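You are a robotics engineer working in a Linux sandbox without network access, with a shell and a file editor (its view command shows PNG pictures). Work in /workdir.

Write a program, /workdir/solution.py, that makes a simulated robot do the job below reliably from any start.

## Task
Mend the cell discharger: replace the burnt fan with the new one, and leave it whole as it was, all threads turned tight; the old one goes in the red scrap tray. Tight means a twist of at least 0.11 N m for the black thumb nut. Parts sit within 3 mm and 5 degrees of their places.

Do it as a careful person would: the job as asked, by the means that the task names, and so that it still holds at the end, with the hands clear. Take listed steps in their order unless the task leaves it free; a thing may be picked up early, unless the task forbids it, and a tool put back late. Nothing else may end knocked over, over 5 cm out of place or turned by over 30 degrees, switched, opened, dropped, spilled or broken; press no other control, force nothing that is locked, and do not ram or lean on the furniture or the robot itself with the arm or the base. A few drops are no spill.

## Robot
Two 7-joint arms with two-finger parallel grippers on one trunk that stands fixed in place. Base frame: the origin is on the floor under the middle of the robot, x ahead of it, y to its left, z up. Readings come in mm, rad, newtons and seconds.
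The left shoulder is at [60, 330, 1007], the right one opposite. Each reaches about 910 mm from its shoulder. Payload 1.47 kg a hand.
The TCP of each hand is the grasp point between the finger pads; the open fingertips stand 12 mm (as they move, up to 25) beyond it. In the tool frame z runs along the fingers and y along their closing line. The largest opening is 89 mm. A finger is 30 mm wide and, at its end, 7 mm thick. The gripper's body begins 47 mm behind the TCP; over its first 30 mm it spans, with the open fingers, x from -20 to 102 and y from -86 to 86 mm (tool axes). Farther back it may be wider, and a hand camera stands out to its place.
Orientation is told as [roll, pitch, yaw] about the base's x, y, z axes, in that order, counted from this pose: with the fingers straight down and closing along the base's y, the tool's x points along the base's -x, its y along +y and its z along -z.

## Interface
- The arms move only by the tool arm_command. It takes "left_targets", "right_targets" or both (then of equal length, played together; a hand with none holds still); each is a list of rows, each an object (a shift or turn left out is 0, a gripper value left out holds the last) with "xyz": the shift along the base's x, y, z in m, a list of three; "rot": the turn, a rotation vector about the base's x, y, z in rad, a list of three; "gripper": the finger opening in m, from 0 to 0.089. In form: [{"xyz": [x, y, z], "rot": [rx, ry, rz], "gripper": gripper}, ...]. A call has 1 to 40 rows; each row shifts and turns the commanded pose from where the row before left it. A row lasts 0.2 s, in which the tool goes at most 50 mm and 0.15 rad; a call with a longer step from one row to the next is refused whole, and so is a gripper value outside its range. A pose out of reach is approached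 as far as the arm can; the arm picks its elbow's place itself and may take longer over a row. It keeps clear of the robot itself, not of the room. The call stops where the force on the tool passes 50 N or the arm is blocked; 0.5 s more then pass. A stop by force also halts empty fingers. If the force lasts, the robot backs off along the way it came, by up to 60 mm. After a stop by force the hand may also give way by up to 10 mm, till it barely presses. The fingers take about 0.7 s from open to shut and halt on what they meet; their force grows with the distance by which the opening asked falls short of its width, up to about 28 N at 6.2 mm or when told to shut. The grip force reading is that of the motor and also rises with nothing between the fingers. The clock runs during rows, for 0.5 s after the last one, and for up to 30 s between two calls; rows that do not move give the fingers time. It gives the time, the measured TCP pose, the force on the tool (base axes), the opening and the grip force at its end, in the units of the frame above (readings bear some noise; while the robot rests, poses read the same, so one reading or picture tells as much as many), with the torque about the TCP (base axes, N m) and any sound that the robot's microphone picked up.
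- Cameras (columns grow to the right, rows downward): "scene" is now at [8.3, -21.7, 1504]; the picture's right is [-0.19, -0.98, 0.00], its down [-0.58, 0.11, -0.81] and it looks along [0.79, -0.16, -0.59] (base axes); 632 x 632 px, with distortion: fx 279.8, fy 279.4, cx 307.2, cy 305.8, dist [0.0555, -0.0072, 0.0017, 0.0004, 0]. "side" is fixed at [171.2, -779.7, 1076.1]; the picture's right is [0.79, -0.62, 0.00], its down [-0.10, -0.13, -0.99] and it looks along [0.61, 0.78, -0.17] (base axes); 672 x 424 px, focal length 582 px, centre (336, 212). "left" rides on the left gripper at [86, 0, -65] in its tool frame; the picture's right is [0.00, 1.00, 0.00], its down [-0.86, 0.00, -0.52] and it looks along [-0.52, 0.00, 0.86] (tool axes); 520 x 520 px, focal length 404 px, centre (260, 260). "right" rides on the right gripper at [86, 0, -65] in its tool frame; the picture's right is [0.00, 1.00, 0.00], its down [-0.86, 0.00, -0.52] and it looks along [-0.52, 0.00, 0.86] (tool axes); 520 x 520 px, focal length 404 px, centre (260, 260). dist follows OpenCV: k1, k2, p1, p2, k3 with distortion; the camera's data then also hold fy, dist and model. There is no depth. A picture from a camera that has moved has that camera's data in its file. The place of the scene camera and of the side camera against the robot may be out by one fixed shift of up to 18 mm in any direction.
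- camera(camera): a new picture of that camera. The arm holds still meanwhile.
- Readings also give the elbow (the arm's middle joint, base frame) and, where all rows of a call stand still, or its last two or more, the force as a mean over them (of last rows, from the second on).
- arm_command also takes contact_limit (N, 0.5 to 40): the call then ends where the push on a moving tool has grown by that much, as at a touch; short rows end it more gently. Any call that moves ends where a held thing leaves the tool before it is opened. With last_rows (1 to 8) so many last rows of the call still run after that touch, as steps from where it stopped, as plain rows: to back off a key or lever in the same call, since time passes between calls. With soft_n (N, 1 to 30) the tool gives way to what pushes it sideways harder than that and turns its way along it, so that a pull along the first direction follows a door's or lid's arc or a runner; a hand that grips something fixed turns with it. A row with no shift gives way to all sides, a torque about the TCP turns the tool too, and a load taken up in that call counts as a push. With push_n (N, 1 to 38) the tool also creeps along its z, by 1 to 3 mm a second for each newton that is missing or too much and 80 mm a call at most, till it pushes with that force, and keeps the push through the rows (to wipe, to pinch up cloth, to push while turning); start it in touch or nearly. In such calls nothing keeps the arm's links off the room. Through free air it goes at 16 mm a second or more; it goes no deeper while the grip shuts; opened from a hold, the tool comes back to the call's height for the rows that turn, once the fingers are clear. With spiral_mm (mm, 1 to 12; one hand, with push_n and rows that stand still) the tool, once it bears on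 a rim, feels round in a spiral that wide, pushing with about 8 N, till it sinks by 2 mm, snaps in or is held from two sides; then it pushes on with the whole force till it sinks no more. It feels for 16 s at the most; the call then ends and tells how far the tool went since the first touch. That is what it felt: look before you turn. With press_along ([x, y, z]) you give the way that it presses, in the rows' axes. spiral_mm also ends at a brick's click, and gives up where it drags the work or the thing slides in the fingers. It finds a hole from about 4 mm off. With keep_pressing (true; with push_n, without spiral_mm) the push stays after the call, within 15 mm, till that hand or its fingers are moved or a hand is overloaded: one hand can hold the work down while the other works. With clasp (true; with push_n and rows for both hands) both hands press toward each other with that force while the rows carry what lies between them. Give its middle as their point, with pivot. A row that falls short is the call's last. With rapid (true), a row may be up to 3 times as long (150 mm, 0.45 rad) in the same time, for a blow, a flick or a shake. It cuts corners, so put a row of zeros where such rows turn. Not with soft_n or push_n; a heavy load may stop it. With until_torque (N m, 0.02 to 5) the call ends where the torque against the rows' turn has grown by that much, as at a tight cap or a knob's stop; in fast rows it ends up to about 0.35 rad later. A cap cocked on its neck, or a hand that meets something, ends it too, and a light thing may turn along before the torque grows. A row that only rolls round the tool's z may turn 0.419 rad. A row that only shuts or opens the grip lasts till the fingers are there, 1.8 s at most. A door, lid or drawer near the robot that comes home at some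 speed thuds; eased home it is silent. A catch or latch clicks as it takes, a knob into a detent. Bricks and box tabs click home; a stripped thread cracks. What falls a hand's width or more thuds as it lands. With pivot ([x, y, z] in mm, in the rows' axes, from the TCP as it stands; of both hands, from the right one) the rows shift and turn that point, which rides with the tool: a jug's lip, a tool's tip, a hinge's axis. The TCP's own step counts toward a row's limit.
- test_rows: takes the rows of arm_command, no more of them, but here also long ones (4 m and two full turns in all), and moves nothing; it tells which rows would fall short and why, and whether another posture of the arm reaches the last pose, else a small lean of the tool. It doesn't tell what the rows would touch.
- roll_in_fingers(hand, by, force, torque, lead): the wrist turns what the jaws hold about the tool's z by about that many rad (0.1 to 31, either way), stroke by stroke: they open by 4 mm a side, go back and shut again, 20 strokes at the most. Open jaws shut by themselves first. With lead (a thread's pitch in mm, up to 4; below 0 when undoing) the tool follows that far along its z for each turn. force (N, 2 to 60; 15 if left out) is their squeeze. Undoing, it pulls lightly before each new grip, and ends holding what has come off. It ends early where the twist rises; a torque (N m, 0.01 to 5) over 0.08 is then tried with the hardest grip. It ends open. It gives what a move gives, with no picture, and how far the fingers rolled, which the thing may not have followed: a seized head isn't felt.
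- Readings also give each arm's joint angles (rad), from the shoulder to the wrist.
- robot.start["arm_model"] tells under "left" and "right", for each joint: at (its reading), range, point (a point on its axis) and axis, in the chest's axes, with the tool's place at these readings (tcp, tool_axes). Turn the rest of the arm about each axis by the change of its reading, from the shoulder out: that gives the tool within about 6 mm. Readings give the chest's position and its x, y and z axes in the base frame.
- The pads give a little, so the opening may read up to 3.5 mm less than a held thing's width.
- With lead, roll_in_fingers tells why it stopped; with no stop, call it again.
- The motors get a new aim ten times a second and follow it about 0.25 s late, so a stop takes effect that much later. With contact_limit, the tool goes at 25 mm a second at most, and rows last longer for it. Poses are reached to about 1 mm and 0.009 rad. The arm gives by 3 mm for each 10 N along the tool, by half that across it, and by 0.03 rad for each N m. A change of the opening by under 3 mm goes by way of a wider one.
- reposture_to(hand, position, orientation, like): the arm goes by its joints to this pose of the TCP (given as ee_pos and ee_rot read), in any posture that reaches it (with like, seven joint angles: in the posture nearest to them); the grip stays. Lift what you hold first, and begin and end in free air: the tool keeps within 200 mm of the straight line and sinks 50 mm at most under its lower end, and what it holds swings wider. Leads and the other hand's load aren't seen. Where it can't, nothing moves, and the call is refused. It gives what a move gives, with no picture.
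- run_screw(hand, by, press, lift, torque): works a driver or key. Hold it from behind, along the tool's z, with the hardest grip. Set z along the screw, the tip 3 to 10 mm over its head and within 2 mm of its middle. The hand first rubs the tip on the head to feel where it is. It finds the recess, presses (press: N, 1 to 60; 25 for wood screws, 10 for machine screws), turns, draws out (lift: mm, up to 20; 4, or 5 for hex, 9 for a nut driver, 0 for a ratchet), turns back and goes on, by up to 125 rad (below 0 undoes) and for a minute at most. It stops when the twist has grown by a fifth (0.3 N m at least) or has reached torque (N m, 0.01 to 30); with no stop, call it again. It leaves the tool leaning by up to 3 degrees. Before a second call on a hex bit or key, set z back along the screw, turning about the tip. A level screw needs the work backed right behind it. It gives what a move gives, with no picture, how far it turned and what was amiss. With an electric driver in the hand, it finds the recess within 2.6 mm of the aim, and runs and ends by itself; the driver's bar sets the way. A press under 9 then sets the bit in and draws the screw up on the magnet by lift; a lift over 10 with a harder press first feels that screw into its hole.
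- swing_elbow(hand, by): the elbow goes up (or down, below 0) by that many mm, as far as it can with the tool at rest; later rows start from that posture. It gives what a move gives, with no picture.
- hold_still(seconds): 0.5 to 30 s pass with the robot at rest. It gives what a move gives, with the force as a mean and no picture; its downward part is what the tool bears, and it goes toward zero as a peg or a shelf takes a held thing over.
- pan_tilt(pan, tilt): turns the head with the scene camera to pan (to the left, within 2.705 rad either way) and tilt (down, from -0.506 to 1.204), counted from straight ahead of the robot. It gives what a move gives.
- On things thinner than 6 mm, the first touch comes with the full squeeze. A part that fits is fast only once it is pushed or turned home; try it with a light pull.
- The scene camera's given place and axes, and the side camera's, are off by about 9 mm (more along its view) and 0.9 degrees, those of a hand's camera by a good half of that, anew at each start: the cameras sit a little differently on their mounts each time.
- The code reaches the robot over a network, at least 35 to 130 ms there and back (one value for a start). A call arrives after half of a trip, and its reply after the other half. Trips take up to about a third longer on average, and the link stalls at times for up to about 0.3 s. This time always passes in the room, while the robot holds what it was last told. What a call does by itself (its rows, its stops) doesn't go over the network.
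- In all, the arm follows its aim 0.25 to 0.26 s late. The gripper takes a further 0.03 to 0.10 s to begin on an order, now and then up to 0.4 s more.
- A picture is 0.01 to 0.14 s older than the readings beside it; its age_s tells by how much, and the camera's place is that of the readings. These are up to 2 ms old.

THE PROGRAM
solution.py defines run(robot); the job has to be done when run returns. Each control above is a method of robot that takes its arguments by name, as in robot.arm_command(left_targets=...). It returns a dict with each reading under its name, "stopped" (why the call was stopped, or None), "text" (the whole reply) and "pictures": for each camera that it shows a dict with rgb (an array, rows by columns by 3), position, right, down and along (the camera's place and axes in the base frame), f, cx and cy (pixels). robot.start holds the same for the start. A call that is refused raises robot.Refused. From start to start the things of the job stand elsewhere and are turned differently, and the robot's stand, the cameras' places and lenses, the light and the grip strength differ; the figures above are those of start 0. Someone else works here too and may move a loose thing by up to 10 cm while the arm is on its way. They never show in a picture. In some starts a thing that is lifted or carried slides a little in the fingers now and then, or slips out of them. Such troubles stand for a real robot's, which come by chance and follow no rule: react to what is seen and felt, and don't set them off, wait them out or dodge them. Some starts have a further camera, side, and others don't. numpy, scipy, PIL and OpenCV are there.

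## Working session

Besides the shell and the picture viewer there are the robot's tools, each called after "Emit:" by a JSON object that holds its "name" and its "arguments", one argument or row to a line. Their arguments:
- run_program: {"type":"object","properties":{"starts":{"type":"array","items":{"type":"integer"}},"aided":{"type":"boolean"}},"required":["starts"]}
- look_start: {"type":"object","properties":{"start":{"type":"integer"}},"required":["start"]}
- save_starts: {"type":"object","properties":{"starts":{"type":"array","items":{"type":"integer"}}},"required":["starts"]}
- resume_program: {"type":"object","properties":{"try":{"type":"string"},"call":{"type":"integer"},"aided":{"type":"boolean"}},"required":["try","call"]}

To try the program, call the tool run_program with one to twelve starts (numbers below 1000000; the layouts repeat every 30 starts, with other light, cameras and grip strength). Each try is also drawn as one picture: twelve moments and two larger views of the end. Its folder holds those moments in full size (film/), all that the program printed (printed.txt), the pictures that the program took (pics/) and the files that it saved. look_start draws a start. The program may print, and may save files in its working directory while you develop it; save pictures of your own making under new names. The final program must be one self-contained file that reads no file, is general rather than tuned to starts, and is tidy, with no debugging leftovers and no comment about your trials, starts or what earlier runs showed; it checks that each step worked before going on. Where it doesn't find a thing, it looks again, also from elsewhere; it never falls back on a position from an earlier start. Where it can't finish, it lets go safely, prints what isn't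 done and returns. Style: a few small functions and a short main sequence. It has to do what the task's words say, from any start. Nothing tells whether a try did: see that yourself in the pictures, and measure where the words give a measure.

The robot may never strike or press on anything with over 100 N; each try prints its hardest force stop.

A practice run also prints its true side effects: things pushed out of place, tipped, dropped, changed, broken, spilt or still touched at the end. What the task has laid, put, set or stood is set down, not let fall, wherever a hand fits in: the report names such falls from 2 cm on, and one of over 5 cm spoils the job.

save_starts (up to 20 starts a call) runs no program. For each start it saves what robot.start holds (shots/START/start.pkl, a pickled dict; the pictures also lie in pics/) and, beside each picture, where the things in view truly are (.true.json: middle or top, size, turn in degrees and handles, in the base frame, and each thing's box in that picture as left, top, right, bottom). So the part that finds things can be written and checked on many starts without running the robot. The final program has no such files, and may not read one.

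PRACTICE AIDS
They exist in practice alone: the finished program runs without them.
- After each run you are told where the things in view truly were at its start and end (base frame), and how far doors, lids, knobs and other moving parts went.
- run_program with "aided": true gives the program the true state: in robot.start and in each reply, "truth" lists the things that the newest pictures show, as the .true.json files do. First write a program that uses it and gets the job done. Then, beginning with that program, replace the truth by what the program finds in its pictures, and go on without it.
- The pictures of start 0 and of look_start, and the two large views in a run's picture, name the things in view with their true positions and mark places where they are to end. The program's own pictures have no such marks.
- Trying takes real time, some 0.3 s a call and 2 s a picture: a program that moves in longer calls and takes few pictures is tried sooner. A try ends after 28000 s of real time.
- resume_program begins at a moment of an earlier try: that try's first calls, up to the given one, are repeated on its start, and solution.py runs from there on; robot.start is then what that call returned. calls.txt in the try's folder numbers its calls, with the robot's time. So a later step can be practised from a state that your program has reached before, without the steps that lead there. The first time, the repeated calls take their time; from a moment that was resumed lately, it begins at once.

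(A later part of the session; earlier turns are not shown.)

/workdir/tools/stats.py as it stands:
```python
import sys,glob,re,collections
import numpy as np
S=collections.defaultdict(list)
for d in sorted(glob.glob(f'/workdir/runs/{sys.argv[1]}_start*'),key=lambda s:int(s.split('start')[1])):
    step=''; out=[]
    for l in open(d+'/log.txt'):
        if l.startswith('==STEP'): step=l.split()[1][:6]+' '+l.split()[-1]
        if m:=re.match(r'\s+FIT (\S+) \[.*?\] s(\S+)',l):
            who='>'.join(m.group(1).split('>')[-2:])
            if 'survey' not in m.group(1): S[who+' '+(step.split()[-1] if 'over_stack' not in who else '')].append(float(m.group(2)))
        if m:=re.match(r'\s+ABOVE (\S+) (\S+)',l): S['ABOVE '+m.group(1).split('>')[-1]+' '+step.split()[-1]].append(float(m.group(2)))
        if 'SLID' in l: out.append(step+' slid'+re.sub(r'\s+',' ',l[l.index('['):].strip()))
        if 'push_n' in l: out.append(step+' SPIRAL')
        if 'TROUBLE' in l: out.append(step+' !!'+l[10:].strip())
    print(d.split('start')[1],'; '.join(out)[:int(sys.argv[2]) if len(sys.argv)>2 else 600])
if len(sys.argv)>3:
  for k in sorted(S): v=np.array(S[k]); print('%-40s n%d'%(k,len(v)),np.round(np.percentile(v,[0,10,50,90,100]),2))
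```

Emit:
{"name": "run_program", "arguments": {
  "starts": [210,211,214,216,217,218,219,220,222,223,238,239]
}}

```text
start 210: the program ran to its end; ended at 754 s after 230 calls; force stops 0; side effects: none; picture: runs/027_start210/film.png
truly, at the start (base frame, mm): cell discharger middle [678.0, -58.0, 798.0], turned -95.0 degrees; new fan middle [793.0, -269.0, 750.0], turned 75.0 degrees; dust filter middle [676.0, -83.0, 836.0], turned -95.0 degrees; fan guard middle [676.0, -83.0, 844.0], turned -95.0 degrees; black thumb nut middle [658.0, -61.0, 855.0], turned -95.0 degrees; black thumb nut middle [694.0, -104.0, 855.0], turned -95.0 degrees; burnt fan middle [676.0, -83.0, 822.0], turned -95.0 degrees; scrap top [703.0, 132.0, 744.0], turned -68.0 degrees
truly, at the end (base frame, mm): cell discharger middle [677.0, -58.0, 798.0], turned -95.0 degrees; new fan middle [793.0, -269.0, 750.0], turned 75.0 degrees; dust filter middle [560.0, -250.0, 744.0], turned -90.0 degrees; fan guard middle [596.0, 57.0, 744.0], turned -95.0 degrees; black thumb nut middle [616.0, -272.0, 747.0], turned 175.0 degrees; black thumb nut middle [727.0, -213.0, 747.0], turned -62.0 degrees; burnt fan middle [675.0, -83.0, 822.0], turned -95.0 degrees; scrap top [703.0, 132.0, 744.0], turned -68.0 degrees; discharger leaflet middle [949.0, -267.0, 873.0], turned -90.0 degrees
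take_off: the thumb nut left the fingers
take_off: the thumb nut left the fingers
take_off: the fan guard left the fingers
take_off: the fan guard left the fingers
take_off: there is no room for the dust filter
take_off: there is no room for the dust filter
take_off: there is no room for the dust filter
take_off: there is no room for the dust filter
take_off: there is no room for the dust filter
take_off: there is no room for the dust filter
take_off: there is no room for the dust filter
take_off: there is no room for the dust filter
take_off: there is no room for the dust filter
take_off: there is no room for the dust filter
rest: there is no room for the dust filter
rest: there is no room for the dust filter
rest: there is no room for the dust filter
rest: there is no room for the dust filter
rest: there is no room for the dust filter
rest: there is no room for the dust filter
rest: there is no room for the dust filter
rest: there is no room for the dust filter
rest: there is no room for the dust filter
rest: there is no room for the dust filter
Not done: take_off dust filter
Not done: scrap burnt fan
Not done: put_on new fan
Not done: put_on dust filter
Not done: put_on fan guard
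Not done: screw_on thumb nut
Not done: screw_on thumb nut

start 211: the program ran to its end; ended at 1250 s after 385 calls; force stops 0; side effects: none; picture: runs/027_start211/film.png
truly, at the start (base frame, mm): cell discharger middle [703.0, -94.0, 798.0], turned -94.0 degrees; new fan middle [730.0, -284.0, 750.0], turned -132.0 degrees; dust filter middle [701.0, -119.0, 836.0], turned -94.0 degrees; fan guard middle [701.0, -119.0, 844.0], turned -94.0 degrees; black thumb nut middle [682.0, -98.0, 855.0], turned -94.0 degrees; black thumb nut middle [719.0, -141.0, 855.0], turned -94.0 degrees; burnt fan middle [701.0, -119.0, 822.0], turned -94.0 degrees; scrap top [739.0, 125.0, 744.0], turned -75.0 degrees; red scrap tray middle [739.0, 125.0, 754.0], turned -75.0 degrees
truly, at the end (base frame, mm): cell discharger middle [703.0, -97.0, 798.0], turned -96.0 degrees; new fan middle [701.0, -122.0, 822.0], turned -96.0 degrees; dust filter middle [701.0, -121.0, 836.0], turned -96.0 degrees; fan guard middle [701.0, -122.0, 844.0], turned -96.0 degrees; black thumb nut middle [683.0, -100.0, 855.0], turned 76.0 degrees; black thumb nut middle [718.0, -144.0, 855.0], turned -14.0 degrees; burnt fan middle [742.0, 126.0, 754.0], turned -56.0 degrees; scrap top [739.0, 125.0, 744.0], turned -75.0 degrees

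start 214: the program ran to its end; ended at 1245 s after 371 calls; force stops 0; side effects: none; picture: runs/027_start214/film.png
truly, at the start (base frame, mm): cell discharger middle [698.0, -203.0, 798.0], turned -92.0 degrees; new fan middle [565.0, -313.0, 750.0], turned 62.0 degrees; dust filter middle [698.0, -228.0, 836.0], turned -92.0 degrees; fan guard middle [698.0, -228.0, 844.0], turned -92.0 degrees; black thumb nut middle [678.0, -207.0, 855.0], turned -92.0 degrees; black thumb nut middle [717.0, -248.0, 855.0], turned -92.0 degrees; burnt fan middle [698.0, -228.0, 822.0], turned -92.0 degrees; scrap top [645.0, 14.0, 744.0], turned -86.0 degrees; red scrap tray middle [645.0, 14.0, 754.0], turned -86.0 degrees
truly, at the end (base frame, mm): cell discharger middle [697.0, -204.0, 798.0], turned -92.0 degrees; new fan middle [696.0, -229.0, 822.0], turned -92.0 degrees; dust filter middle [696.0, -229.0, 836.0], turned -92.0 degrees; fan guard middle [696.0, -229.0, 844.0], turned -93.0 degrees; black thumb nut middle [676.0, -208.0, 855.0], turned 53.0 degrees; black thumb nut middle [715.0, -249.0, 855.0], turned -143.0 degrees; burnt fan middle [648.0, 16.0, 754.0], turned -59.0 degrees; scrap top [645.0, 14.0, 744.0], turned -86.0 degrees; red scrap tray middle [645.0, 14.0, 754.0], turned -86.0 degrees; discharger leaflet middle [899.0, -417.0, 873.0], turned -90.0 degrees; new carbon filter middle [881.0, -136.0, 745.0], turned 20.0 degrees

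start 216: the program ran to its end; ended at 1298 s after 371 calls; force stops 0; side effects: none; picture: runs/027_start216/film.png
truly, at the start (base frame, mm): cell discharger middle [641.0, -77.0, 798.0], turned -106.0 degrees; new fan middle [685.0, -265.0, 750.0], turned -19.0 degrees; dust filter middle [634.0, -101.0, 836.0], turned -106.0 degrees; fan guard middle [634.0, -101.0, 844.0], turned -106.0 degrees; black thumb nut middle [620.0, -76.0, 855.0], turned -106.0 degrees; black thumb nut middle [648.0, -126.0, 855.0], turned -106.0 degrees; burnt fan middle [634.0, -101.0, 822.0], turned -106.0 degrees; scrap top [687.0, 119.0, 744.0], turned -98.0 degrees
truly, at the end (base frame, mm): cell discharger middle [637.0, -83.0, 798.0], turned -107.0 degrees; new fan middle [631.0, -107.0, 822.0], turned -107.0 degrees; dust filter middle [631.0, -107.0, 836.0], turned -107.0 degrees; fan guard middle [631.0, -107.0, 844.0], turned -107.0 degrees; black thumb nut middle [617.0, -82.0, 855.0], turned 43.0 degrees; black thumb nut middle [644.0, -131.0, 855.0], turned -50.0 degrees; burnt fan middle [690.0, 121.0, 754.0], turned -54.0 degrees; scrap top [687.0, 119.0, 744.0], turned -98.0 degrees; discharger leaflet middle [899.0, -317.0, 873.0], turned -90.0 degrees
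screw_on: the thumb nut is not as it was seen

start 217: the program ran to its end; ended at 1408 s after 434 calls; force stops 0; side effects: none; picture: runs/027_start217/film.png
truly, at the start (base frame, mm): cell discharger middle [684.0, -139.0, 798.0], turned -86.0 degrees; new fan middle [656.0, -365.0, 750.0], turned -168.0 degrees; dust filter middle [686.0, -164.0, 836.0], turned -86.0 degrees; fan guard middle [686.0, -164.0, 844.0], turned -86.0 degrees; black thumb nut middle [665.0, -146.0, 855.0], turned -86.0 degrees; black thumb nut middle [707.0, -183.0, 855.0], turned -86.0 degrees; burnt fan middle [686.0, -164.0, 822.0], turned -86.0 degrees; scrap top [721.0, 45.0, 744.0], turned -89.0 degrees
truly, at the end (base frame, mm): cell discharger middle [676.0, -142.0, 798.0], turned -83.0 degrees; new fan middle [680.0, -167.0, 822.0], turned -83.0 degrees; dust filter middle [679.0, -167.0, 836.0], turned -83.0 degrees; fan guard middle [679.0, -166.0, 844.0], turned -83.0 degrees; black thumb nut middle [657.0, -149.0, 855.0], turned 5.0 degrees; black thumb nut middle [701.0, -184.0, 855.0], turned -120.0 degrees; burnt fan middle [724.0, 46.0, 754.0], turned -60.0 degrees; scrap top [721.0, 45.0, 744.0], turned -89.0 degrees; red scrap tray middle [721.0, 45.0, 754.0], turned -89.0 degrees; discharger leaflet middle [949.0, -367.0, 873.0], turned -90.0 degrees
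put_on: the fan guard left the fingers
put_on: the fingers missed the fan guard
put_on: the fingers missed the fan guard
put_on: the fan guard left the fingers

start 218: the program ran to its end; ended at 1293 s after 378 calls; force stops 0; side effects: none; picture: runs/027_start218/film.png
truly, at the start (base frame, mm): cell discharger middle [694.0, -87.0, 798.0], turned -106.0 degrees; new fan middle [566.0, -83.0, 750.0], turned 122.0 degrees; dust filter middle [687.0, -111.0, 836.0], turned -106.0 degrees; fan guard middle [687.0, -111.0, 844.0], turned -106.0 degrees; black thumb nut middle [674.0, -86.0, 855.0], turned -106.0 degrees; black thumb nut middle [701.0, -136.0, 855.0], turned -106.0 degrees; burnt fan middle [687.0, -111.0, 822.0], turned -106.0 degrees; scrap top [659.0, 105.0, 744.0], turned -72.0 degrees
truly, at the end (base frame, mm): cell discharger middle [691.0, -93.0, 798.0], turned -107.0 degrees; new fan middle [684.0, -117.0, 822.0], turned -107.0 degrees; dust filter middle [684.0, -116.0, 836.0], turned -107.0 degrees; fan guard middle [684.0, -116.0, 844.0], turned -107.0 degrees; black thumb nut middle [670.0, -92.0, 855.0], turned 34.0 degrees; black thumb nut middle [697.0, -142.0, 855.0], turned 59.0 degrees; burnt fan middle [663.0, 107.0, 754.0], turned -54.0 degrees; scrap top [659.0, 105.0, 744.0], turned -72.0 degrees; discharger leaflet middle [899.0, -317.0, 873.0], turned -90.0 degrees; red scrap tray middle [659.0, 105.0, 754.0], turned -72.0 degrees

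start 219: the program ran to its end; ended at 1321 s after 383 calls; force stops 0; side effects: none; picture: runs/027_start219/film.png
truly, at the start (base frame, mm): cell discharger middle [666.0, -114.0, 798.0], turned -104.0 degrees; new fan middle [751.0, -258.0, 750.0], turned -178.0 degrees; dust filter middle [660.0, -139.0, 836.0], turned -104.0 degrees; fan guard middle [660.0, -139.0, 844.0], turned -104.0 degrees; black thumb nut middle [645.0, -115.0, 855.0], turned -104.0 degrees; black thumb nut middle [675.0, -163.0, 855.0], turned -104.0 degrees; burnt fan middle [660.0, -139.0, 822.0], turned -104.0 degrees; scrap top [636.0, 125.0, 744.0], turned -94.0 degrees; red scrap tray middle [636.0, 125.0, 754.0], turned -94.0 degrees
truly, at the end (base frame, mm): cell discharger middle [662.0, -119.0, 798.0], turned -105.0 degrees; new fan middle [656.0, -143.0, 822.0], turned -105.0 degrees; dust filter middle [656.0, -144.0, 836.0], turned -105.0 degrees; fan guard middle [656.0, -143.0, 844.0], turned -105.0 degrees; black thumb nut middle [642.0, -119.0, 855.0], turned 46.0 degrees; black thumb nut middle [670.0, -168.0, 855.0], turned -32.0 degrees; burnt fan middle [638.0, 126.0, 754.0], turned -52.0 degrees; scrap top [636.0, 125.0, 744.0], turned -94.0 degrees; discharger leaflet middle [899.0, -317.0, 873.0], turned -90.0 degrees

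start 220: the program ran to its end; ended at 1323 s after 415 calls; force stops 0; side effects: none; picture: runs/027_start220/film.png
truly, at the start (base frame, mm): cell discharger middle [676.0, -41.0, 798.0], turned -113.0 degrees; new fan middle [694.0, -268.0, 750.0], turned -171.0 degrees; dust filter middle [667.0, -64.0, 836.0], turned -113.0 degrees; fan guard middle [667.0, -64.0, 844.0], turned -113.0 degrees; black thumb nut middle [656.0, -37.0, 855.0], turned -113.0 degrees; black thumb nut middle [677.0, -90.0, 855.0], turned -113.0 degrees; burnt fan middle [667.0, -64.0, 822.0], turned -113.0 degrees; scrap top [722.0, 169.0, 744.0], turned -93.0 degrees; red scrap tray middle [722.0, 169.0, 754.0], turned -93.0 degrees
truly, at the end (base frame, mm): cell discharger middle [675.0, -42.0, 798.0], turned -113.0 degrees; new fan middle [666.0, -65.0, 822.0], turned -113.0 degrees; dust filter middle [666.0, -65.0, 836.0], turned -113.0 degrees; fan guard middle [666.0, -64.0, 844.0], turned -113.0 degrees; black thumb nut middle [655.0, -39.0, 855.0], turned 42.0 degrees; black thumb nut middle [676.0, -91.0, 855.0], turned -81.0 degrees; burnt fan middle [725.0, 171.0, 754.0], turned -53.0 degrees; scrap top [722.0, 169.0, 744.0], turned -93.0 degrees; discharger leaflet middle [949.0, -267.0, 873.0], turned -90.0 degrees
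put_on: the new fan is not as it was seen

start 222: the program ran to its end; ended at 1223 s after 342 calls; force stops 0; side effects: none; picture: runs/027_start222/film.png
truly, at the start (base frame, mm): cell discharger middle [712.0, -94.0, 798.0], turned -104.0 degrees; new fan middle [694.0, -298.0, 750.0], turned -95.0 degrees; dust filter middle [706.0, -118.0, 836.0], turned -104.0 degrees; fan guard middle [706.0, -118.0, 844.0], turned -104.0 degrees; black thumb nut middle [691.0, -94.0, 855.0], turned -104.0 degrees; black thumb nut middle [720.0, -142.0, 855.0], turned -104.0 degrees; burnt fan middle [706.0, -118.0, 822.0], turned -104.0 degrees; scrap top [758.0, 85.0, 744.0], turned -95.0 degrees
truly, at the end (base frame, mm): cell discharger middle [710.0, -94.0, 798.0], turned -104.0 degrees; new fan middle [704.0, -119.0, 822.0], turned -104.0 degrees; dust filter middle [704.0, -119.0, 836.0], turned -104.0 degrees; fan guard middle [704.0, -119.0, 844.0], turned -104.0 degrees; black thumb nut middle [690.0, -94.0, 855.0], turned 29.0 degrees; black thumb nut middle [718.0, -143.0, 855.0], turned 8.0 degrees; burnt fan middle [759.0, 86.0, 754.0], turned -59.0 degrees; scrap top [758.0, 85.0, 744.0], turned -95.0 degrees

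start 223: the program ran to its end; ended at 1198 s after 332 calls; force stops 0; side effects: none; picture: runs/027_start223/film.png
truly, at the start (base frame, mm): cell discharger middle [621.0, -113.0, 798.0], turned -68.0 degrees; new fan middle [631.0, -306.0, 750.0], turned 174.0 degrees; dust filter middle [630.0, -137.0, 836.0], turned -68.0 degrees; fan guard middle [630.0, -137.0, 844.0], turned -68.0 degrees; black thumb nut middle [604.0, -126.0, 855.0], turned -68.0 degrees; black thumb nut middle [656.0, -148.0, 855.0], turned -68.0 degrees; burnt fan middle [630.0, -137.0, 822.0], turned -68.0 degrees; scrap top [654.0, 99.0, 744.0], turned -97.0 degrees; red scrap tray middle [654.0, 99.0, 754.0], turned -97.0 degrees; discharger leaflet middle [899.0, -317.0, 873.0], turned -90.0 degrees
truly, at the end (base frame, mm): cell discharger middle [620.0, -113.0, 798.0], turned -68.0 degrees; new fan middle [630.0, -136.0, 822.0], turned -69.0 degrees; dust filter middle [630.0, -137.0, 836.0], turned -68.0 degrees; fan guard middle [630.0, -137.0, 844.0], turned -68.0 degrees; black thumb nut middle [604.0, -125.0, 855.0], turned 92.0 degrees; black thumb nut middle [656.0, -148.0, 855.0], turned -117.0 degrees; burnt fan middle [657.0, 101.0, 754.0], turned -54.0 degrees; scrap top [654.0, 99.0, 744.0], turned -97.0 degrees; discharger leaflet middle [899.0, -317.0, 873.0], turned -90.0 degrees; red scrap tray middle [654.0, 99.0, 754.0], turned -97.0 degrees

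start 238: the program ran to its end; ended at 1260 s after 382 calls; force stops 0; side effects: none; picture: runs/027_start238/film.png
truly, at the start (base frame, mm): cell discharger middle [739.0, -208.0, 798.0], turned -100.0 degrees; new fan middle [688.0, -384.0, 750.0], turned -56.0 degrees; dust filter middle [735.0, -233.0, 836.0], turned -100.0 degrees; fan guard middle [735.0, -233.0, 844.0], turned -100.0 degrees; black thumb nut middle [719.0, -210.0, 855.0], turned -100.0 degrees; black thumb nut middle [751.0, -256.0, 855.0], turned -100.0 degrees; burnt fan middle [735.0, -233.0, 822.0], turned -100.0 degrees; scrap top [782.0, 12.0, 744.0], turned -81.0 degrees
truly, at the end (base frame, mm): cell discharger middle [738.0, -209.0, 798.0], turned -101.0 degrees; new fan middle [734.0, -234.0, 822.0], turned -101.0 degrees; dust filter middle [734.0, -233.0, 836.0], turned -101.0 degrees; fan guard middle [734.0, -233.0, 844.0], turned -101.0 degrees; black thumb nut middle [718.0, -210.0, 855.0], turned 41.0 degrees; black thumb nut middle [749.0, -257.0, 855.0], turned -132.0 degrees; burnt fan middle [785.0, 13.0, 754.0], turned -65.0 degrees; scrap top [782.0, 12.0, 744.0], turned -81.0 degrees; red scrap tray middle [782.0, 12.0, 754.0], turned -81.0 degrees

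start 239: the program ran to its end; ended at 1256 s after 383 calls; force stops 0; side effects: none; picture: runs/027_start239/film.png
truly, at the start (base frame, mm): cell discharger middle [712.0, -178.0, 798.0], turned -92.0 degrees; new fan middle [718.0, -466.0, 750.0], turned 21.0 degrees; dust filter middle [711.0, -203.0, 836.0], turned -92.0 degrees; fan guard middle [711.0, -203.0, 844.0], turned -92.0 degrees; black thumb nut middle [692.0, -182.0, 855.0], turned -92.0 degrees; black thumb nut middle [730.0, -223.0, 855.0], turned -92.0 degrees; burnt fan middle [711.0, -203.0, 822.0], turned -92.0 degrees; scrap top [725.0, 13.0, 744.0], turned -78.0 degrees; red scrap tray middle [725.0, 13.0, 754.0], turned -78.0 degrees
truly, at the end (base frame, mm): cell discharger middle [711.0, -179.0, 798.0], turned -94.0 degrees; new fan middle [709.0, -205.0, 822.0], turned -94.0 degrees; dust filter middle [709.0, -204.0, 836.0], turned -94.0 degrees; fan guard middle [709.0, -204.0, 844.0], turned -94.0 degrees; black thumb nut middle [691.0, -183.0, 855.0], turned -5.0 degrees; black thumb nut middle [728.0, -226.0, 855.0], turned -144.0 degrees; burnt fan middle [729.0, 14.0, 754.0], turned -63.0 degrees; scrap top [725.0, 13.0, 744.0], turned -78.0 degrees; red scrap tray middle [725.0, 13.0, 754.0], turned -78.0 degrees
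```

```bash
cd /workdir && python tools/stats.py 027 700; grep -n "STEP\|TROUBLE\|FIT.*search\|SLID" runs/027_start210/log.txt | cut -c1-220 | head -60; grep -n "set_down" runs/027_start210/log.txt | cut -c1-200 | head -40
```

```text
210 take_o nut !!the thumb nut left the fingers; take_o nut !!the thumb nut left the fingers; take_o guard !!the fan guard left the fingers; take_o guard !!the fan guard left the fingers; take_o filter !!there is no room for the dust filter; take_o filter !!there is no room for the dust filter; take_o filter !!there is no room for the dust filter; take_o filter !!there is no room for the dust filter; take_o filter !!there is no room for the dust filter; take_o filter !!there is no room for the dust filter; take_o filter !!there is no room for the dust filter; take_o filter !!there is no room for the dust filter; take_o filter !!there is no room for the dust filter; take_o filter !!there is no ro
211 take_o nut slid[-0. 0.01 -1.08 -0. 0. 0. ]; scrap fan slid[-0.27 -0.03 -3.94 0.14 -3.7 0.24]; put_on filter SPIRAL; put_on guard SPIRAL; screw_ nut SPIRAL; screw_ nut SPIRAL; screw_ nut slid[-0. -0. 0.53 -0. 0. -0. ]
214 take_o nut slid[-0. 0. -1.49 -0. 0. 0. ]; take_o filter slid[ 0.85 -0.31 1.14 -0.06 -0.05 -0.13]; put_on fan SPIRAL; put_on guard SPIRAL; screw_ nut SPIRAL
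216 take_o nut slid[-0. 0. -0.68 -0. 0. -0. ]; take_o nut slid[-0.41 0.17 0.52 0.59 1.51 0. ]; take_o guard slid[ 0.58 -0.06 -2.18 -0.12 0.61 0.02]; scrap fan slid[-0.19 0.02 -3.93 -0.22 -4.34 -0.03]; put_on filter SPIRAL; screw_ nut !!the thumb nut is not as it was seen; screw_ nut SPIRAL; screw_ nut slid[ 0.01 0. 0.74 0. 0. -0. ]
217 take_o nut slid[ 0.46 -0.24 0.29 -0.03 0.98 0. ]; take_o nut slid[-0. 0. -1.91 -0. 0. 0. ]; put_on fan slid[-0.02 0.01 -4.27 0. 0. -0. ]; put_on fan SPIRAL; put_on guard !!the fan guard left the fingers; put_on guard !!the fingers missed the fan guard; put_on guard !!the fingers missed the fan guard; put_on guard !!the fan guard left the fingers; put_on guard SPIRAL; screw_ nut slid[ 1.11 0.1 0.74 -0. 1.58 -0. ]; screw_ nut SPIRAL; screw_ nut slid[ 0.89 -0.03 0.79 0.1 2.82 -0.02]
218 put_on guard SPIRAL; screw_ nut slid[ 1.04 -0.04 1.18 2.15 2.81 0.05]; screw_ nut SPIRAL; screw_ nut slid[-0. -0. 0.59 -0. 0. -0. ]
219 take_o nut slid[-0.13 0.26 -0.5 -1.05 1.39 -0.01]; put_on fan SPIRAL; put_on filter SPIRAL; put_on filter slid[ 0. -0. 0.5 0. 0. 0. ]; screw_ nut SPIRAL
220 take_o nut slid[ 0. 0. -1.56 -0. 0. -0. ]; take_o nut slid[-0.01 0.01 -1.93 -0. 0. -0. ]; put_on fan !!the new fan is not as it was seen; put_on guard SPIRAL; screw_ nut slid[-0. -0. 1.06 -0. 0. -0. ]
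222 take_o nut slid[ 0.01 -0.02 2.21 0. 0. -0. ]; take_o nut slid[-0.01 -0.01 -1.2 -0. 0. 0. ]; scrap fan slid[-0.37 -0.01 -5.58 -0.09 -4.52 0.33]; put_on guard SPIRAL
223 take_o nut slid[-0.35 0.2 -0.97 0.77 0.46 0.01]; take_o nut slid[-0.54 0.36 -0.95 -0.45 0.91 -0. ]
238 take_o nut slid[ 0. 0. 1.84 0. 0. -0. ]; put_on fan slid[-0.88 0.05 -1.3 -0.32 1.66 0.33]; put_on fan SPIRAL; put_on guard SPIRAL; screw_ nut SPIRAL; screw_ nut slid[-0. -0. 0.51 -0. 0. -0. ]
239 take_o nut slid[-0. -0. -0.71 0. 0. -0. ]; take_o nut slid[-0.01 -0.01 -1.88 -0. 0. -0. ]; put_on fan SPIRAL; put_on filter SPIRAL; screw_ nut SPIRAL
1:==STEP survey
40:==STEP take_off thumb nut
59:!!TROUBLE the thumb nut left the fingers
66:   FIT take_off>pick_up>find>search [ 646.53 -204.74  754.07    0.      0.    -73.49] s0.87 [0.41, 0.38, 0.35]
67:   FIT take_off>pick_up>find>search [ 646.53 -204.74  754.07    0.      0.    -73.49] s0.87 [0.41, 0.38, 0.35]
68:   FIT take_off>pick_up>find>search [ 646.53 -204.74  754.07    0.      0.    -73.49] s0.87 [0.41, 0.38, 0.35]
95:==STEP take_off thumb nut
115:!!TROUBLE the thumb nut left the fingers
121:   FIT take_off>pick_up>find>search [ 681.5  -189.06  754.07    0.      0.     58.82] s0.79 [0.6, 0.58, 0.56]
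122:   FIT take_off>pick_up>find>search [ 681.5  -189.06  754.07    0.      0.     58.82] s0.79 [0.6, 0.58, 0.56]
123:   FIT take_off>pick_up>find>search [ 681.5  -189.06  754.07    0.      0.     58.82] s0.79 [0.6, 0.58, 0.56]
150:==STEP take_off fan guard
171:!!TROUBLE the fan guard left the fingers
178:   FIT take_off>pick_up>find>search [ 636.6  -353.77  748.07    0.      0.     -4.92] s0.98 []
179:   FIT take_off>pick_up>find>search [ 636.6  -353.77  748.07    0.      0.     -4.92] s0.98 []
180:   FIT take_off>pick_up>find>search [ 636.6  -353.77  748.07    0.      0.     -4.92] s0.98 []
200:!!TROUBLE the fan guard left the fingers
206:   FIT take_off>pick_up>find>search [ 638.1  -357.67  748.07    0.      0.     -5.21] s0.96 []
207:   FIT take_off>pick_up>find>search [ 638.1  -357.67  748.07    0.      0.     -5.21] s0.96 []
208:   FIT take_off>pick_up>find>search [ 638.1  -357.67  748.07    0.      0.     -5.21] s0.96 []
234:==STEP take_off dust filter
253:!!TROUBLE there is no room for the dust filter
256:!!TROUBLE there is no room for the dust filter
259:!!TROUBLE there is no room for the dust filter
262:!!TROUBLE there is no room for the dust filter
265:!!TROUBLE there is no room for the dust filter
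268:!!TROUBLE there is no room for the dust filter
271:!!TROUBLE there is no room for the dust filter
274:!!TROUBLE there is no room for the dust filter
277:!!TROUBLE there is no room for the dust filter
280:!!TROUBLE there is no room for the dust filter
281:==STEP rest
282:!!TROUBLE there is no room for the dust filter
285:!!TROUBLE there is no room for the dust filter
288:!!TROUBLE there is no room for the dust filter
291:!!TROUBLE there is no room for the dust filter
294:!!TROUBLE there is no room for the dust filter
297:!!TROUBLE there is no room for the dust filter
300:!!TROUBLE there is no room for the dust filter
303:!!TROUBLE there is no room for the dust filter
306:!!TROUBLE there is no room for the dust filter
309:!!TROUBLE there is no room for the dust filter
313:==STEP rest
58:#38 set_down>go>travel>move [645.5, -203.8, 899.9] [0.005, -0.003, 1.857] F [-0.2, 0.5, -1.0] o 20.0 j -0.2 0.1 1.4 t 267.2
83:#57 set_down>go>travel>move [726.1, -212.1, 899.3] [-0.002, 0.005, 2.464] F [0.0, -0.2, -0.1] o 18.4 j -0.1 0.1 0.8 t 312.1
85:#59 take_off>park>set_down PIC21 [ 726.55 -212.35  799.95]
86:   FIT park>set_down>check_hold>refit [ 726.22 -212.26  785.95    0.27   -0.12  -38.81] s0.74 [0.74, 0.59, 0.59]
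87:#60 take_off>park>set_down>move contact_limit=4 [726.5, -212.1, 776.0] [-0.002, 0.005, 2.464] F [0.1, 0.0, -0.1] o 18.4 j -0.1 0.1 0.8 t 319.9
88:#61 take_off>park>set_down>move contact_limit=3 [726.9, -213.2, 768.2] [-0.002, 0.005, 2.464] F [0.6, 0.2, 1.2] o 18.4 j -0.1 0.1 0.8 t 322.2 stopped in row 8 (right hand): touch
89:   ABOVE take_off>park>set_down 0.0
90:#62 take_off>park>set_down>open [726.8, -213.2, 768.1] [-0.002, 0.005, 2.464] F [0.5, -1.0, -0.3] o 29.5 j -0.1 0.1 0.8 t 323.2
91:#63 take_off>park>set_down>move [726.2, -213.3, 798.4] [-0.002, 0.005, 2.464] F [-0.6, -0.1, -0.6] o 29.5 j -0.1 0.1 0.8 t 325.1
116:#83 set_down>go>travel>move [689.5, -227.2, 898.3] [0.004, 0.012, -2.115] F [0.1, -0.9, 0.3] o 0.1 j 0.2 -0.1 -0.8 t 513.6 heard: thud stopped in row 19 (right hand): the held thing left the tool;
138:#100 set_down>go>travel>move [617.7, -275.0, 899.9] [-0.005, 0.003, 3.063] F [-0.3, 0.4, -0.5] o 19.7 j 0.0 0.0 0.2 t 557.7
140:#102 take_off>park>set_down PIC33 [ 616.86 -272.62  799.36]
141:   FIT park>set_down>check_hold>refit [ 615.98 -272.7   785.68    0.64    0.1    -4.35] s0.85 [0.85, 0.12]
142:#103 take_off>park>set_down>move contact_limit=4 [618.0, -273.3, 776.4] [-0.005, 0.003, 3.063] F [0.0, 0.0, -0.3] o 19.7 j 0.0 -0.0 0.2 t 565.5
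143:#104 take_off>park>set_down>move contact_limit=3 [616.7, -272.5, 767.7] [-0.005, 0.003, 3.063] F [0.9, -0.8, 0.5] o 19.7 j 0.0 -0.0 0.2 t 567.7 stopped in row 8 (right hand): touch
144:   ABOVE take_off>park>set_down -0.2
145:#105 take_off>park>set_down>open [616.6, -272.5, 767.6] [-0.005, 0.003, 3.063] F [-1.1, -0.1, -0.3] o 29.9 j 0.0 -0.0 0.2 t 568.7
146:#106 take_off>park>set_down>move [617.7, -273.5, 797.5] [-0.005, 0.003, 3.063] F [0.3, -0.5, 0.0] o 29.9 j 0.0 0.0 0.2 t 570.6
170:#125 set_down>go>travel>move [635.8, -353.7, 900.7] [0.002, 0.0, 3.056] F [0.7, -0.3, 0.2] o 55.9 j 0.0 -0.0 0.0 t 597.3
225:#168 set_down>go>travel>move [595.9, 56.8, 900.1] [0.0, 0.002, 3.065] F [0.3, 0.7, 0.3] o 56.3 j 0.0 -0.0 0.7 t 661.8
227:#170 take_off>park>set_down PIC56 [596.52  56.58 794.33]
228:   FIT park>set_down>check_hold>refit [596.2   56.44 779.63  -0.03   0.16  -4.64] s0.94 [0.11, 0.11]
229:#171 take_off>park>set_down>move contact_limit=4 [596.4, 56.9, 771.2] [0.0, 0.002, 3.063] F [-0.3, 0.1, -0.2] o 56.3 j 0.0 -0.0 0.7 t 670.1
230:#172 take_off>park>set_down>move contact_limit=3 [597.0, 57.0, 762.9] [0.0, 0.002, 3.063] F [-0.7, -0.5, 0.0] o 56.3 j 0.0 -0.0 0.7 t 672.5 stopped in row 9 (right hand): touch
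231:   ABOVE take_off>park>set_down 0.1
232:#173 take_off>park>set_down>open [596.5, 56.8, 762.8] [0.0, 0.002, 3.063] F [0.6, 0.2, -0.2] o 65.8 j 0.0 -0.0 0.7 t 673.5
233:#174 take_off>park>set_down>move [595.7, 56.3, 792.8] [0.0, 0.002, 3.063] F [0.5, -0.3, 0.0] o 65.8 j 0.0 -0.0 0.7 t 675.4
```

View /workdir/runs/027_start210/film.png

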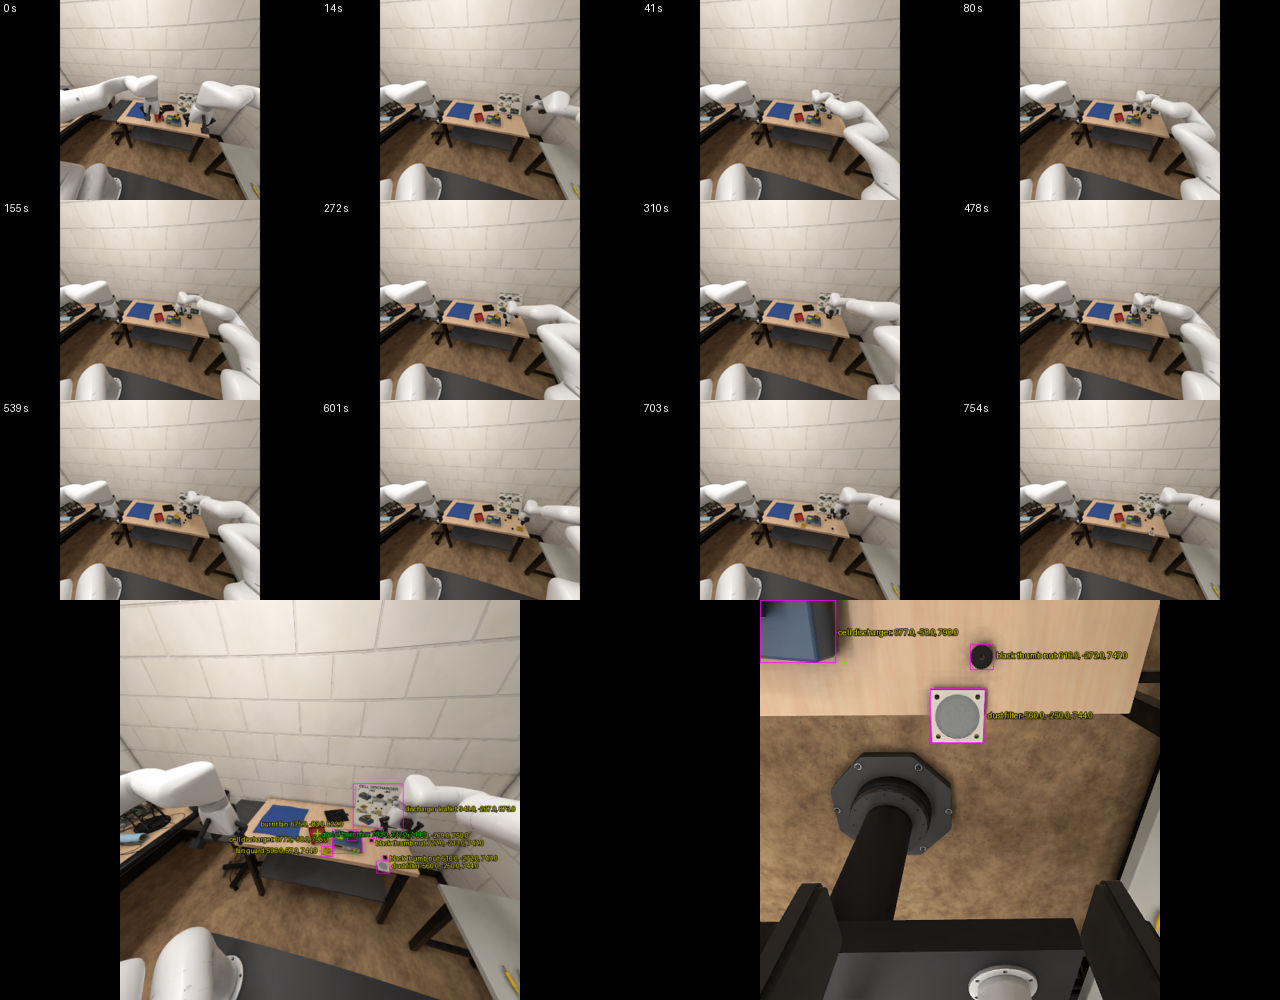

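View /workdir/runs/027_start210/room.png

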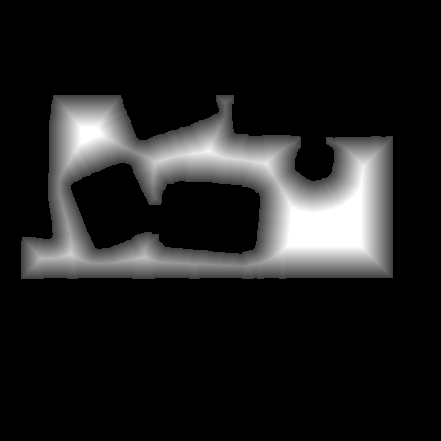

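```bash
cd /workdir && awk '/STEP put_on fan guard/{p=1} /STEP screw_on/{p=0} p' runs/027_start217/log.txt | cut -c1-230 | head -100
```

```text
==STEP put_on fan guard
#220 look_from>go>travel>move [617.5, -425.9, 917.7] [-0.001, 0.541, 2.969] F [-0.4, -0.9, 0.0] o 88.0 j -0.2 0.1 -0.1 t 752.4
#221 find>search>look_down_on>look_from PIC75 [ 617.87 -425.96  917.52]
   FIT take>pick_up>find>search [ 727.17 -444.5   748.17    0.      0.      4.1 ] s0.96 []
   FIT take>pick_up>find>search [ 727.17 -444.5   748.17    0.      0.      4.1 ] s0.96 []
   FIT take>pick_up>find>search [ 727.17 -444.5   748.17    0.      0.      4.1 ] s0.96 []
#222 hover>go>travel>move [728.2, -445.0, 899.4] [0.0, 0.002, -3.07] F [-0.1, 0.5, -0.5] o 69.9 j -0.1 0.1 -0.3 t 755.4
#223 go>travel>approach>move contact_limit=10 [727.5, -443.9, 783.1] [0.0, 0.002, -3.07] F [0.6, 0.0, 0.8] o 69.9 j -0.1 0.1 -0.3 t 761.3
#224 put_on>take>pick_up>hover PIC76 [ 728.13 -443.8   782.94]
   FIT take>pick_up>hover>refit [ 727.17 -444.08  748.17    0.      0.      4.01] s1.00 []
#225 take>pick_up>close_in>settle PIC77 [ 728.14 -443.8   783.03]
#226 close_in>settle>approach>move contact_limit=10 [726.7, -443.9, 775.9] [0.0, 0.002, -3.07] F [0.3, 0.4, -0.8] o 69.9 j -0.1 0.1 -0.3 t 763.2
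#227 take>pick_up>close_in>settle PIC78 [ 727.3  -443.68  775.88]
#228 take>pick_up>close_in>move contact_limit=4 [727.7, -443.5, 763.3] [0.0, 0.002, -3.07] F [0.8, -0.3, -1.3] o 69.9 j -0.1 0.1 -0.3 t 765.5
#229 take>pick_up>close_in>settle PIC79 [ 728.33 -443.81  763.24]
#230 close_in>settle>approach>move contact_limit=10 [727.7, -443.5, 763.4] [0.0, 0.002, -3.07] F [0.3, -0.5, 0.3] o 69.9 j -0.1 0.1 -0.3 t 766.9
#231 take>pick_up>close_in>settle PIC80 [ 728.33 -443.81  763.24]
#232 close_in>settle>approach>move contact_limit=10 [725.9, -444.7, 762.4] [0.0, 0.002, -3.07] F [-0.8, -0.7, 0.2] o 69.9 j -0.1 0.1 -0.3 t 768.2
#233 take>pick_up>close_in>settle PIC81 [ 726.44 -444.62  762.23]
#234 close_in>settle>approach>move contact_limit=10 [726.1, -443.6, 763.4] [0.0, 0.002, -3.07] F [-0.4, -0.1, -0.6] o 69.9 j -0.1 0.1 -0.3 t 769.5
#235 take>pick_up>close_in>settle PIC82 [ 726.72 -443.68  763.25]
#236 put_on>take>pick_up>shut_on [726.1, -443.6, 763.3] [0.0, 0.002, -3.07] F [-0.2, -0.8, 0.0] o 55.8 j -0.1 0.1 -0.3 t 771.2
#237 put_on>take>pick_up PIC83 [ 726.62 -443.67  763.25]
   FIT put_on>take>pick_up [ 726.95 -443.85  748.17    0.      0.      3.98] s0.95 []
#238 put_on>take>pick_up>move [727.2, -443.7, 772.7] [0.0, 0.002, -3.07] F [0.9, 0.9, 0.1] o 55.8 j -0.1 0.1 -0.3 t 773.3
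#239 go>travel>rise>move [727.1, -443.9, 898.9] [0.0, 0.002, -3.07] F [-0.4, 0.0, 0.0] o 55.8 j -0.1 0.1 -0.3 t 775.8
!!TROUBLE the fan guard left the fingers
#240 look_from>go>travel>move [685.7, -165.2, 901.6] [0.0, 0.002, -3.074] F [0.1, 0.5, 0.2] o 0.0 j -0.0 0.0 0.2 t 780.1 stopped in row 17 (right hand): the held thing left the tool; the commanded pose is now the measured one
#241 rest>go>travel>move [560.1, -250.2, 998.9] [-0.003, 0.002, -3.136] F [0.4, 0.4, 0.6] o 0.0 j -0.1 0.0 0.1 t 782.1
#242 rest>home>swing [560.3, -250.0, 1000.0] [-0.003, 0.002, -3.136] F [-0.1, -0.1, 0.5] o 0.0 j -0.1 0.0 0.1 t 783.1
#243 look_from>go>travel>move [580.0, -194.1, 918.2] [-0.002, 0.539, -2.892] F [-0.2, -0.5, -0.7] o 88.4 j -0.0 -0.0 0.0 t 785.3
#244 find>search>look_down_on>look_from PIC84 [ 580.53 -194.06  918.14]
   FIT take>pick_up>find>search [ 690.92 -157.54  848.17    0.      0.     25.88] s0.98 [0.09, 0.08, 0.08]
   FIT take>pick_up>find>search [ 690.92 -157.54  848.17    0.      0.     25.88] s0.98 [0.09, 0.08, 0.08]
   FIT take>pick_up>find>search [ 690.92 -157.54  848.17    0.      0.     25.88] s0.98 [0.09, 0.08, 0.08]
#245 hover>go>travel>move [689.3, -156.5, 900.5] [0.0, -0.002, -2.691] F [-0.3, 1.1, 0.3] o 70.1 j 0.1 -0.1 -0.2 t 789.8
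#246 go>travel>approach>move contact_limit=10 [692.3, -158.3, 882.3] [0.0, -0.002, -2.691] F [0.0, 0.0, -0.1] o 70.1 j 0.1 -0.1 -0.2 t 791.6
#247 put_on>take>pick_up>hover PIC85 [ 692.65 -158.11  882.47]
   FIT take>pick_up>hover>refit [ 690.4  -157.41  848.17    0.      0.     25.78] s0.99 []
#248 take>pick_up>close_in>settle PIC86 [ 692.66 -158.11  882.47]
#249 close_in>settle>approach>move contact_limit=10 [690.6, -158.0, 876.0] [0.0, -0.002, -2.691] F [0.3, -1.0, 0.1] o 70.1 j 0.1 -0.1 -0.2 t 793.5
#250 take>pick_up>close_in>settle PIC87 [ 690.96 -157.71  876.06]
#251 take>pick_up>close_in>move contact_limit=4 [689.8, -156.5, 863.0] [0.0, -0.002, -2.691] F [0.6, -0.2, 0.4] o 70.1 j 0.1 -0.1 -0.2 t 795.9
#252 take>pick_up>close_in>settle PIC88 [ 690.2  -156.45  863.14]
#253 close_in>settle>approach>move contact_limit=10 [689.7, -157.7, 863.0] [0.0, -0.002, -2.691] F [0.3, 0.6, -0.3] o 70.1 j 0.1 -0.1 -0.2 t 797.2
#254 take>pick_up>close_in>settle PIC89 [ 689.96 -157.31  863.06]
#255 put_on>take>pick_up>shut_on [691.5, -160.6, 864.5] [0.008, 0.002, -2.699] F [1.4, -2.9, 1.4] o 60.6 j 0.1 -0.1 -0.1 t 802.9
#256 take>pick_up>shut_on>open [691.5, -160.5, 864.4] [0.008, 0.002, -2.7] F [0.0, -0.9, -0.7] o 69.9 j 0.1 -0.1 -0.1 t 804.4
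!!TROUBLE the fingers missed the fan guard
#257 rest>rise>move [688.8, -157.7, 896.9] [0.0, -0.002, -2.69] F [-0.3, 0.3, -0.4] o 69.9 j 0.1 -0.1 -0.2 t 805.6
#258 rest>go>travel>move [560.9, -251.9, 1002.2] [0.003, 0.0, -3.141] F [-0.1, 0.0, 0.3] o 69.9 j -0.0 -0.0 0.2 t 807.6
#259 rest>home>swing [560.5, -249.6, 999.9] [0.003, 0.0, -3.14] F [0.4, -0.4, -0.2] o 69.9 j -0.0 -0.0 0.2 t 808.5
#260 look_from>go>travel>move [684.0, -165.3, 899.8] [0.002, 0.002, -3.081] F [-0.4, 0.3, 0.5] o 88.1 j 0.0 -0.0 0.2 t 810.5
#261 go>travel>approach>move contact_limit=10 [684.6, -168.1, 886.8] [0.002, 0.002, -3.081] F [-1.0, 0.0, 0.1] o 88.1 j 0.0 -0.0 0.2 t 812.2
#262 find>seated>over_stack>look_from PIC90 [ 685.28 -168.    887.05]
   FIT pick_up>find>seated>over_stack [680.26 -91.33 787.17   0.     0.     3.48] s0.84 []
   DEVICE [ 684.82 -166.53  848.17    0.      0.      3.67]
   FIT take>pick_up>find>seated [ 684.11 -167.96  848.17    0.      0.      0.88] s0.15 []
#263 look_from>go>travel>move [584.6, -186.3, 918.4] [0.005, 0.536, -2.867] F [0.4, -0.1, 0.4] o 88.1 j 0.1 -0.0 0.0 t 814.7
#264 find>search>look_down_on>look_from PIC91 [ 585.28 -186.35  918.23]
   FIT take>pick_up>find>search [ 690.22 -159.75  848.17    0.      0.     22.02] s0.99 [0.08, 0.08, 0.08]
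   FIT take>pick_up>find>search [ 690.22 -159.75  848.17    0.      0.     22.02] s0.99 [0.08, 0.08, 0.08]
   FIT take>pick_up>find>search [ 690.22 -159.75  848.17    0.      0.     22.02] s0.99 [0.08, 0.08, 0.08]
#265 hover>go>travel>move [691.6, -159.2, 898.5] [-0.002, 0.0, -2.765] F [0.2, 0.5, 0.0] o 69.9 j 0.1 -0.1 -0.1 t 818.8
#266 go>travel>approach>move contact_limit=10 [690.5, -160.4, 883.4] [-0.002, 0.002, -2.756] F [0.8, 0.1, -0.1] o 69.9 j 0.1 -0.1 -0.1 t 820.6
#267 put_on>take>pick_up>hover PIC92 [ 690.94 -160.43  883.5 ]
   FIT take>pick_up>hover>refit [ 689.95 -159.58  848.17    0.      0.     21.94] s0.99 []
#268 take>pick_up>close_in>settle PIC93 [ 690.93 -160.43  883.42]
#269 close_in>settle>approach>move contact_limit=10 [688.8, -159.1, 876.6] [-0.002, 0.0, -2.756] F [-0.5, 0.3, 0.1] o 69.9 j 0.1 -0.1 -0.1 t 822.6
#270 take>pick_up>close_in>settle PIC94 [ 689.03 -158.81  876.71]
#271 close_in>settle>approach>move contact_limit=10 [689.8, -159.3, 874.6] [-0.002, 0.0, -2.756] F [-1.1, 0.3, -0.3] o 69.9 j 0.1 -0.1 -0.1 t 823.9
#272 take>pick_up>close_in>settle PIC95 [ 690.22 -159.23  874.83]
#273 take>pick_up>close_in>move contact_limit=4 [689.2, -160.9, 863.4] [-0.002, 0.0, -2.756] F [-0.1, 0.1, 0.7] o 69.9 j 0.1 -0.1 -0.1 t 826.0
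#274 take>pick_up>close_in>settle PIC96 [ 689.93 -160.74  863.43]
#275 close_in>settle>approach>move contact_limit=10 [689.3, -159.7, 862.2] [-0.002, 0.0, -2.756] F [-0.1, 0.0, -0.2] o 69.9 j 0.1 -0.1 -0.1 t 827.4
#276 take>pick_up>close_in>settle PIC97 [ 689.82 -159.53  862.43]
#277 put_on>take>pick_up>shut_on [690.2, -161.6, 862.9] [0.002, 0.002, -2.759] F [0.0, -2.2, 1.3] o 59.5 j 0.1 -0.1 -0.1 t 833.1
#278 take>pick_up>shut_on>open [689.3, -159.7, 862.2] [-0.004, 0.003, -2.754] F [-0.1, 0.9, 0.0] o 70.1 j 0.1 -0.1 -0.1 t 834.3
!!TROUBLE the fingers missed the fan guard
#279 rest>rise>move [689.8, -160.6, 900.7] [-0.004, 0.003, -2.756] F [-0.2, 0.5, 0.9] o 70.1 j 0.1 -0.1 -0.1 t 835.5
#280 rest>go>travel>move [559.6, -250.1, 999.8] [-0.009, 0.0, -3.14] F [0.2, 0.2, 0.8] o 70.1 j 0.0 0.0 0.1 t 837.6
#281 rest>home>swing [559.8, -250.0, 1000.1] [0.0, -0.002, -3.14] F [-0.8, -0.6, 0.0] o 70.1 j 0.0 -0.0 0.2 t 838.4
#282 look_from>go>travel>move [684.3, -166.1, 899.3] [0.002, -0.002, -3.082] F [-0.9, -0.3, 0.4] o 88.2 j 0.0 -0.0 0.2 t 840.4
#283 go>travel>approach>move contact_limit=10 [685.4, -166.6, 885.6] [0.002, -0.002, -3.084] F [-0.3, 0.2, 0.8] o 88.2 j 0.0 -0.0 0.2 t 842.0
#284 find>seated>over_stack>look_from PIC98 [ 685.69 -166.39  885.82]
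   FIT pick_up>find>seated>over_stack [679.99 -91.69 787.17   0.     0.     3.59] s0.86 []
   DEVICE [ 684.69 -166.88  848.17    0.      0.      3.77]
   FIT take>pick_up>find>seated [ 686.98 -164.26  848.17    0.      0.     11.21] s0.24 []
#285 look_from>go>travel>move [582.4, -188.7, 919.0] [0.005, 0.541, -2.873] F [0.4, -0.3, 0.7] o 88.2 j 0.1 -0.0 0.0 t 844.6
#286 find>search>look_down_on>look_from PIC99 [ 583.06 -189.    918.92]
   FIT take>pick_up>find>search [ 690.18 -160.19  848.17    0.      0.     21.9 ] s0.99 [0.09, 0.08, 0.08]
   FIT take>pick_up>find>search [ 690.18 -160.19  848.17    0.      0.     21.9 ] s0.99 [0.09, 0.08, 0.08]
   FIT take>pick_up>find>search [ 690.18 -160.19  848.17    0.      0.     21.9 ] s0.99 [0.09, 0.08, 0.08]
#287 hover>go>travel>move [689.7, -160.5, 900.1] [-0.009, 0.003, -1.192] F [0.1, -0.3, 0.4] o 70.0 j 0.3 -0.2 -1.6 t 851.0
#288 go>travel>approach>move contact_limit=10 [691.4, -160.2, 881.8] [-0.009, 0.002, -1.192] F [0.3, -0.7, 0.3] o 70.0 j 0.3 -0.2 -1.6 t 852.8
#289 put_on>take>pick_up>hover PIC100 [ 691.92 -160.45  881.97]
   FIT take>pick_up>hover>refit [ 690.1  -160.11  848.17    0.      0.     21.88] s0.99 []
#290 take>pick_up>close_in>settle PIC101 [ 691.93 -160.45  881.98]
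#291 close_in>settle>approach>move contact_limit=10 [689.4, -160.0, 876.1] [-0.009, 0.003, -1.192] F [-0.3, -0.1, 0.6] o 70.0 j 0.3 -0.2 -1.6 t 854.5
#292 take>pick_up>close_in>settle PIC102 [ 689.91 -159.97  876.18]
```

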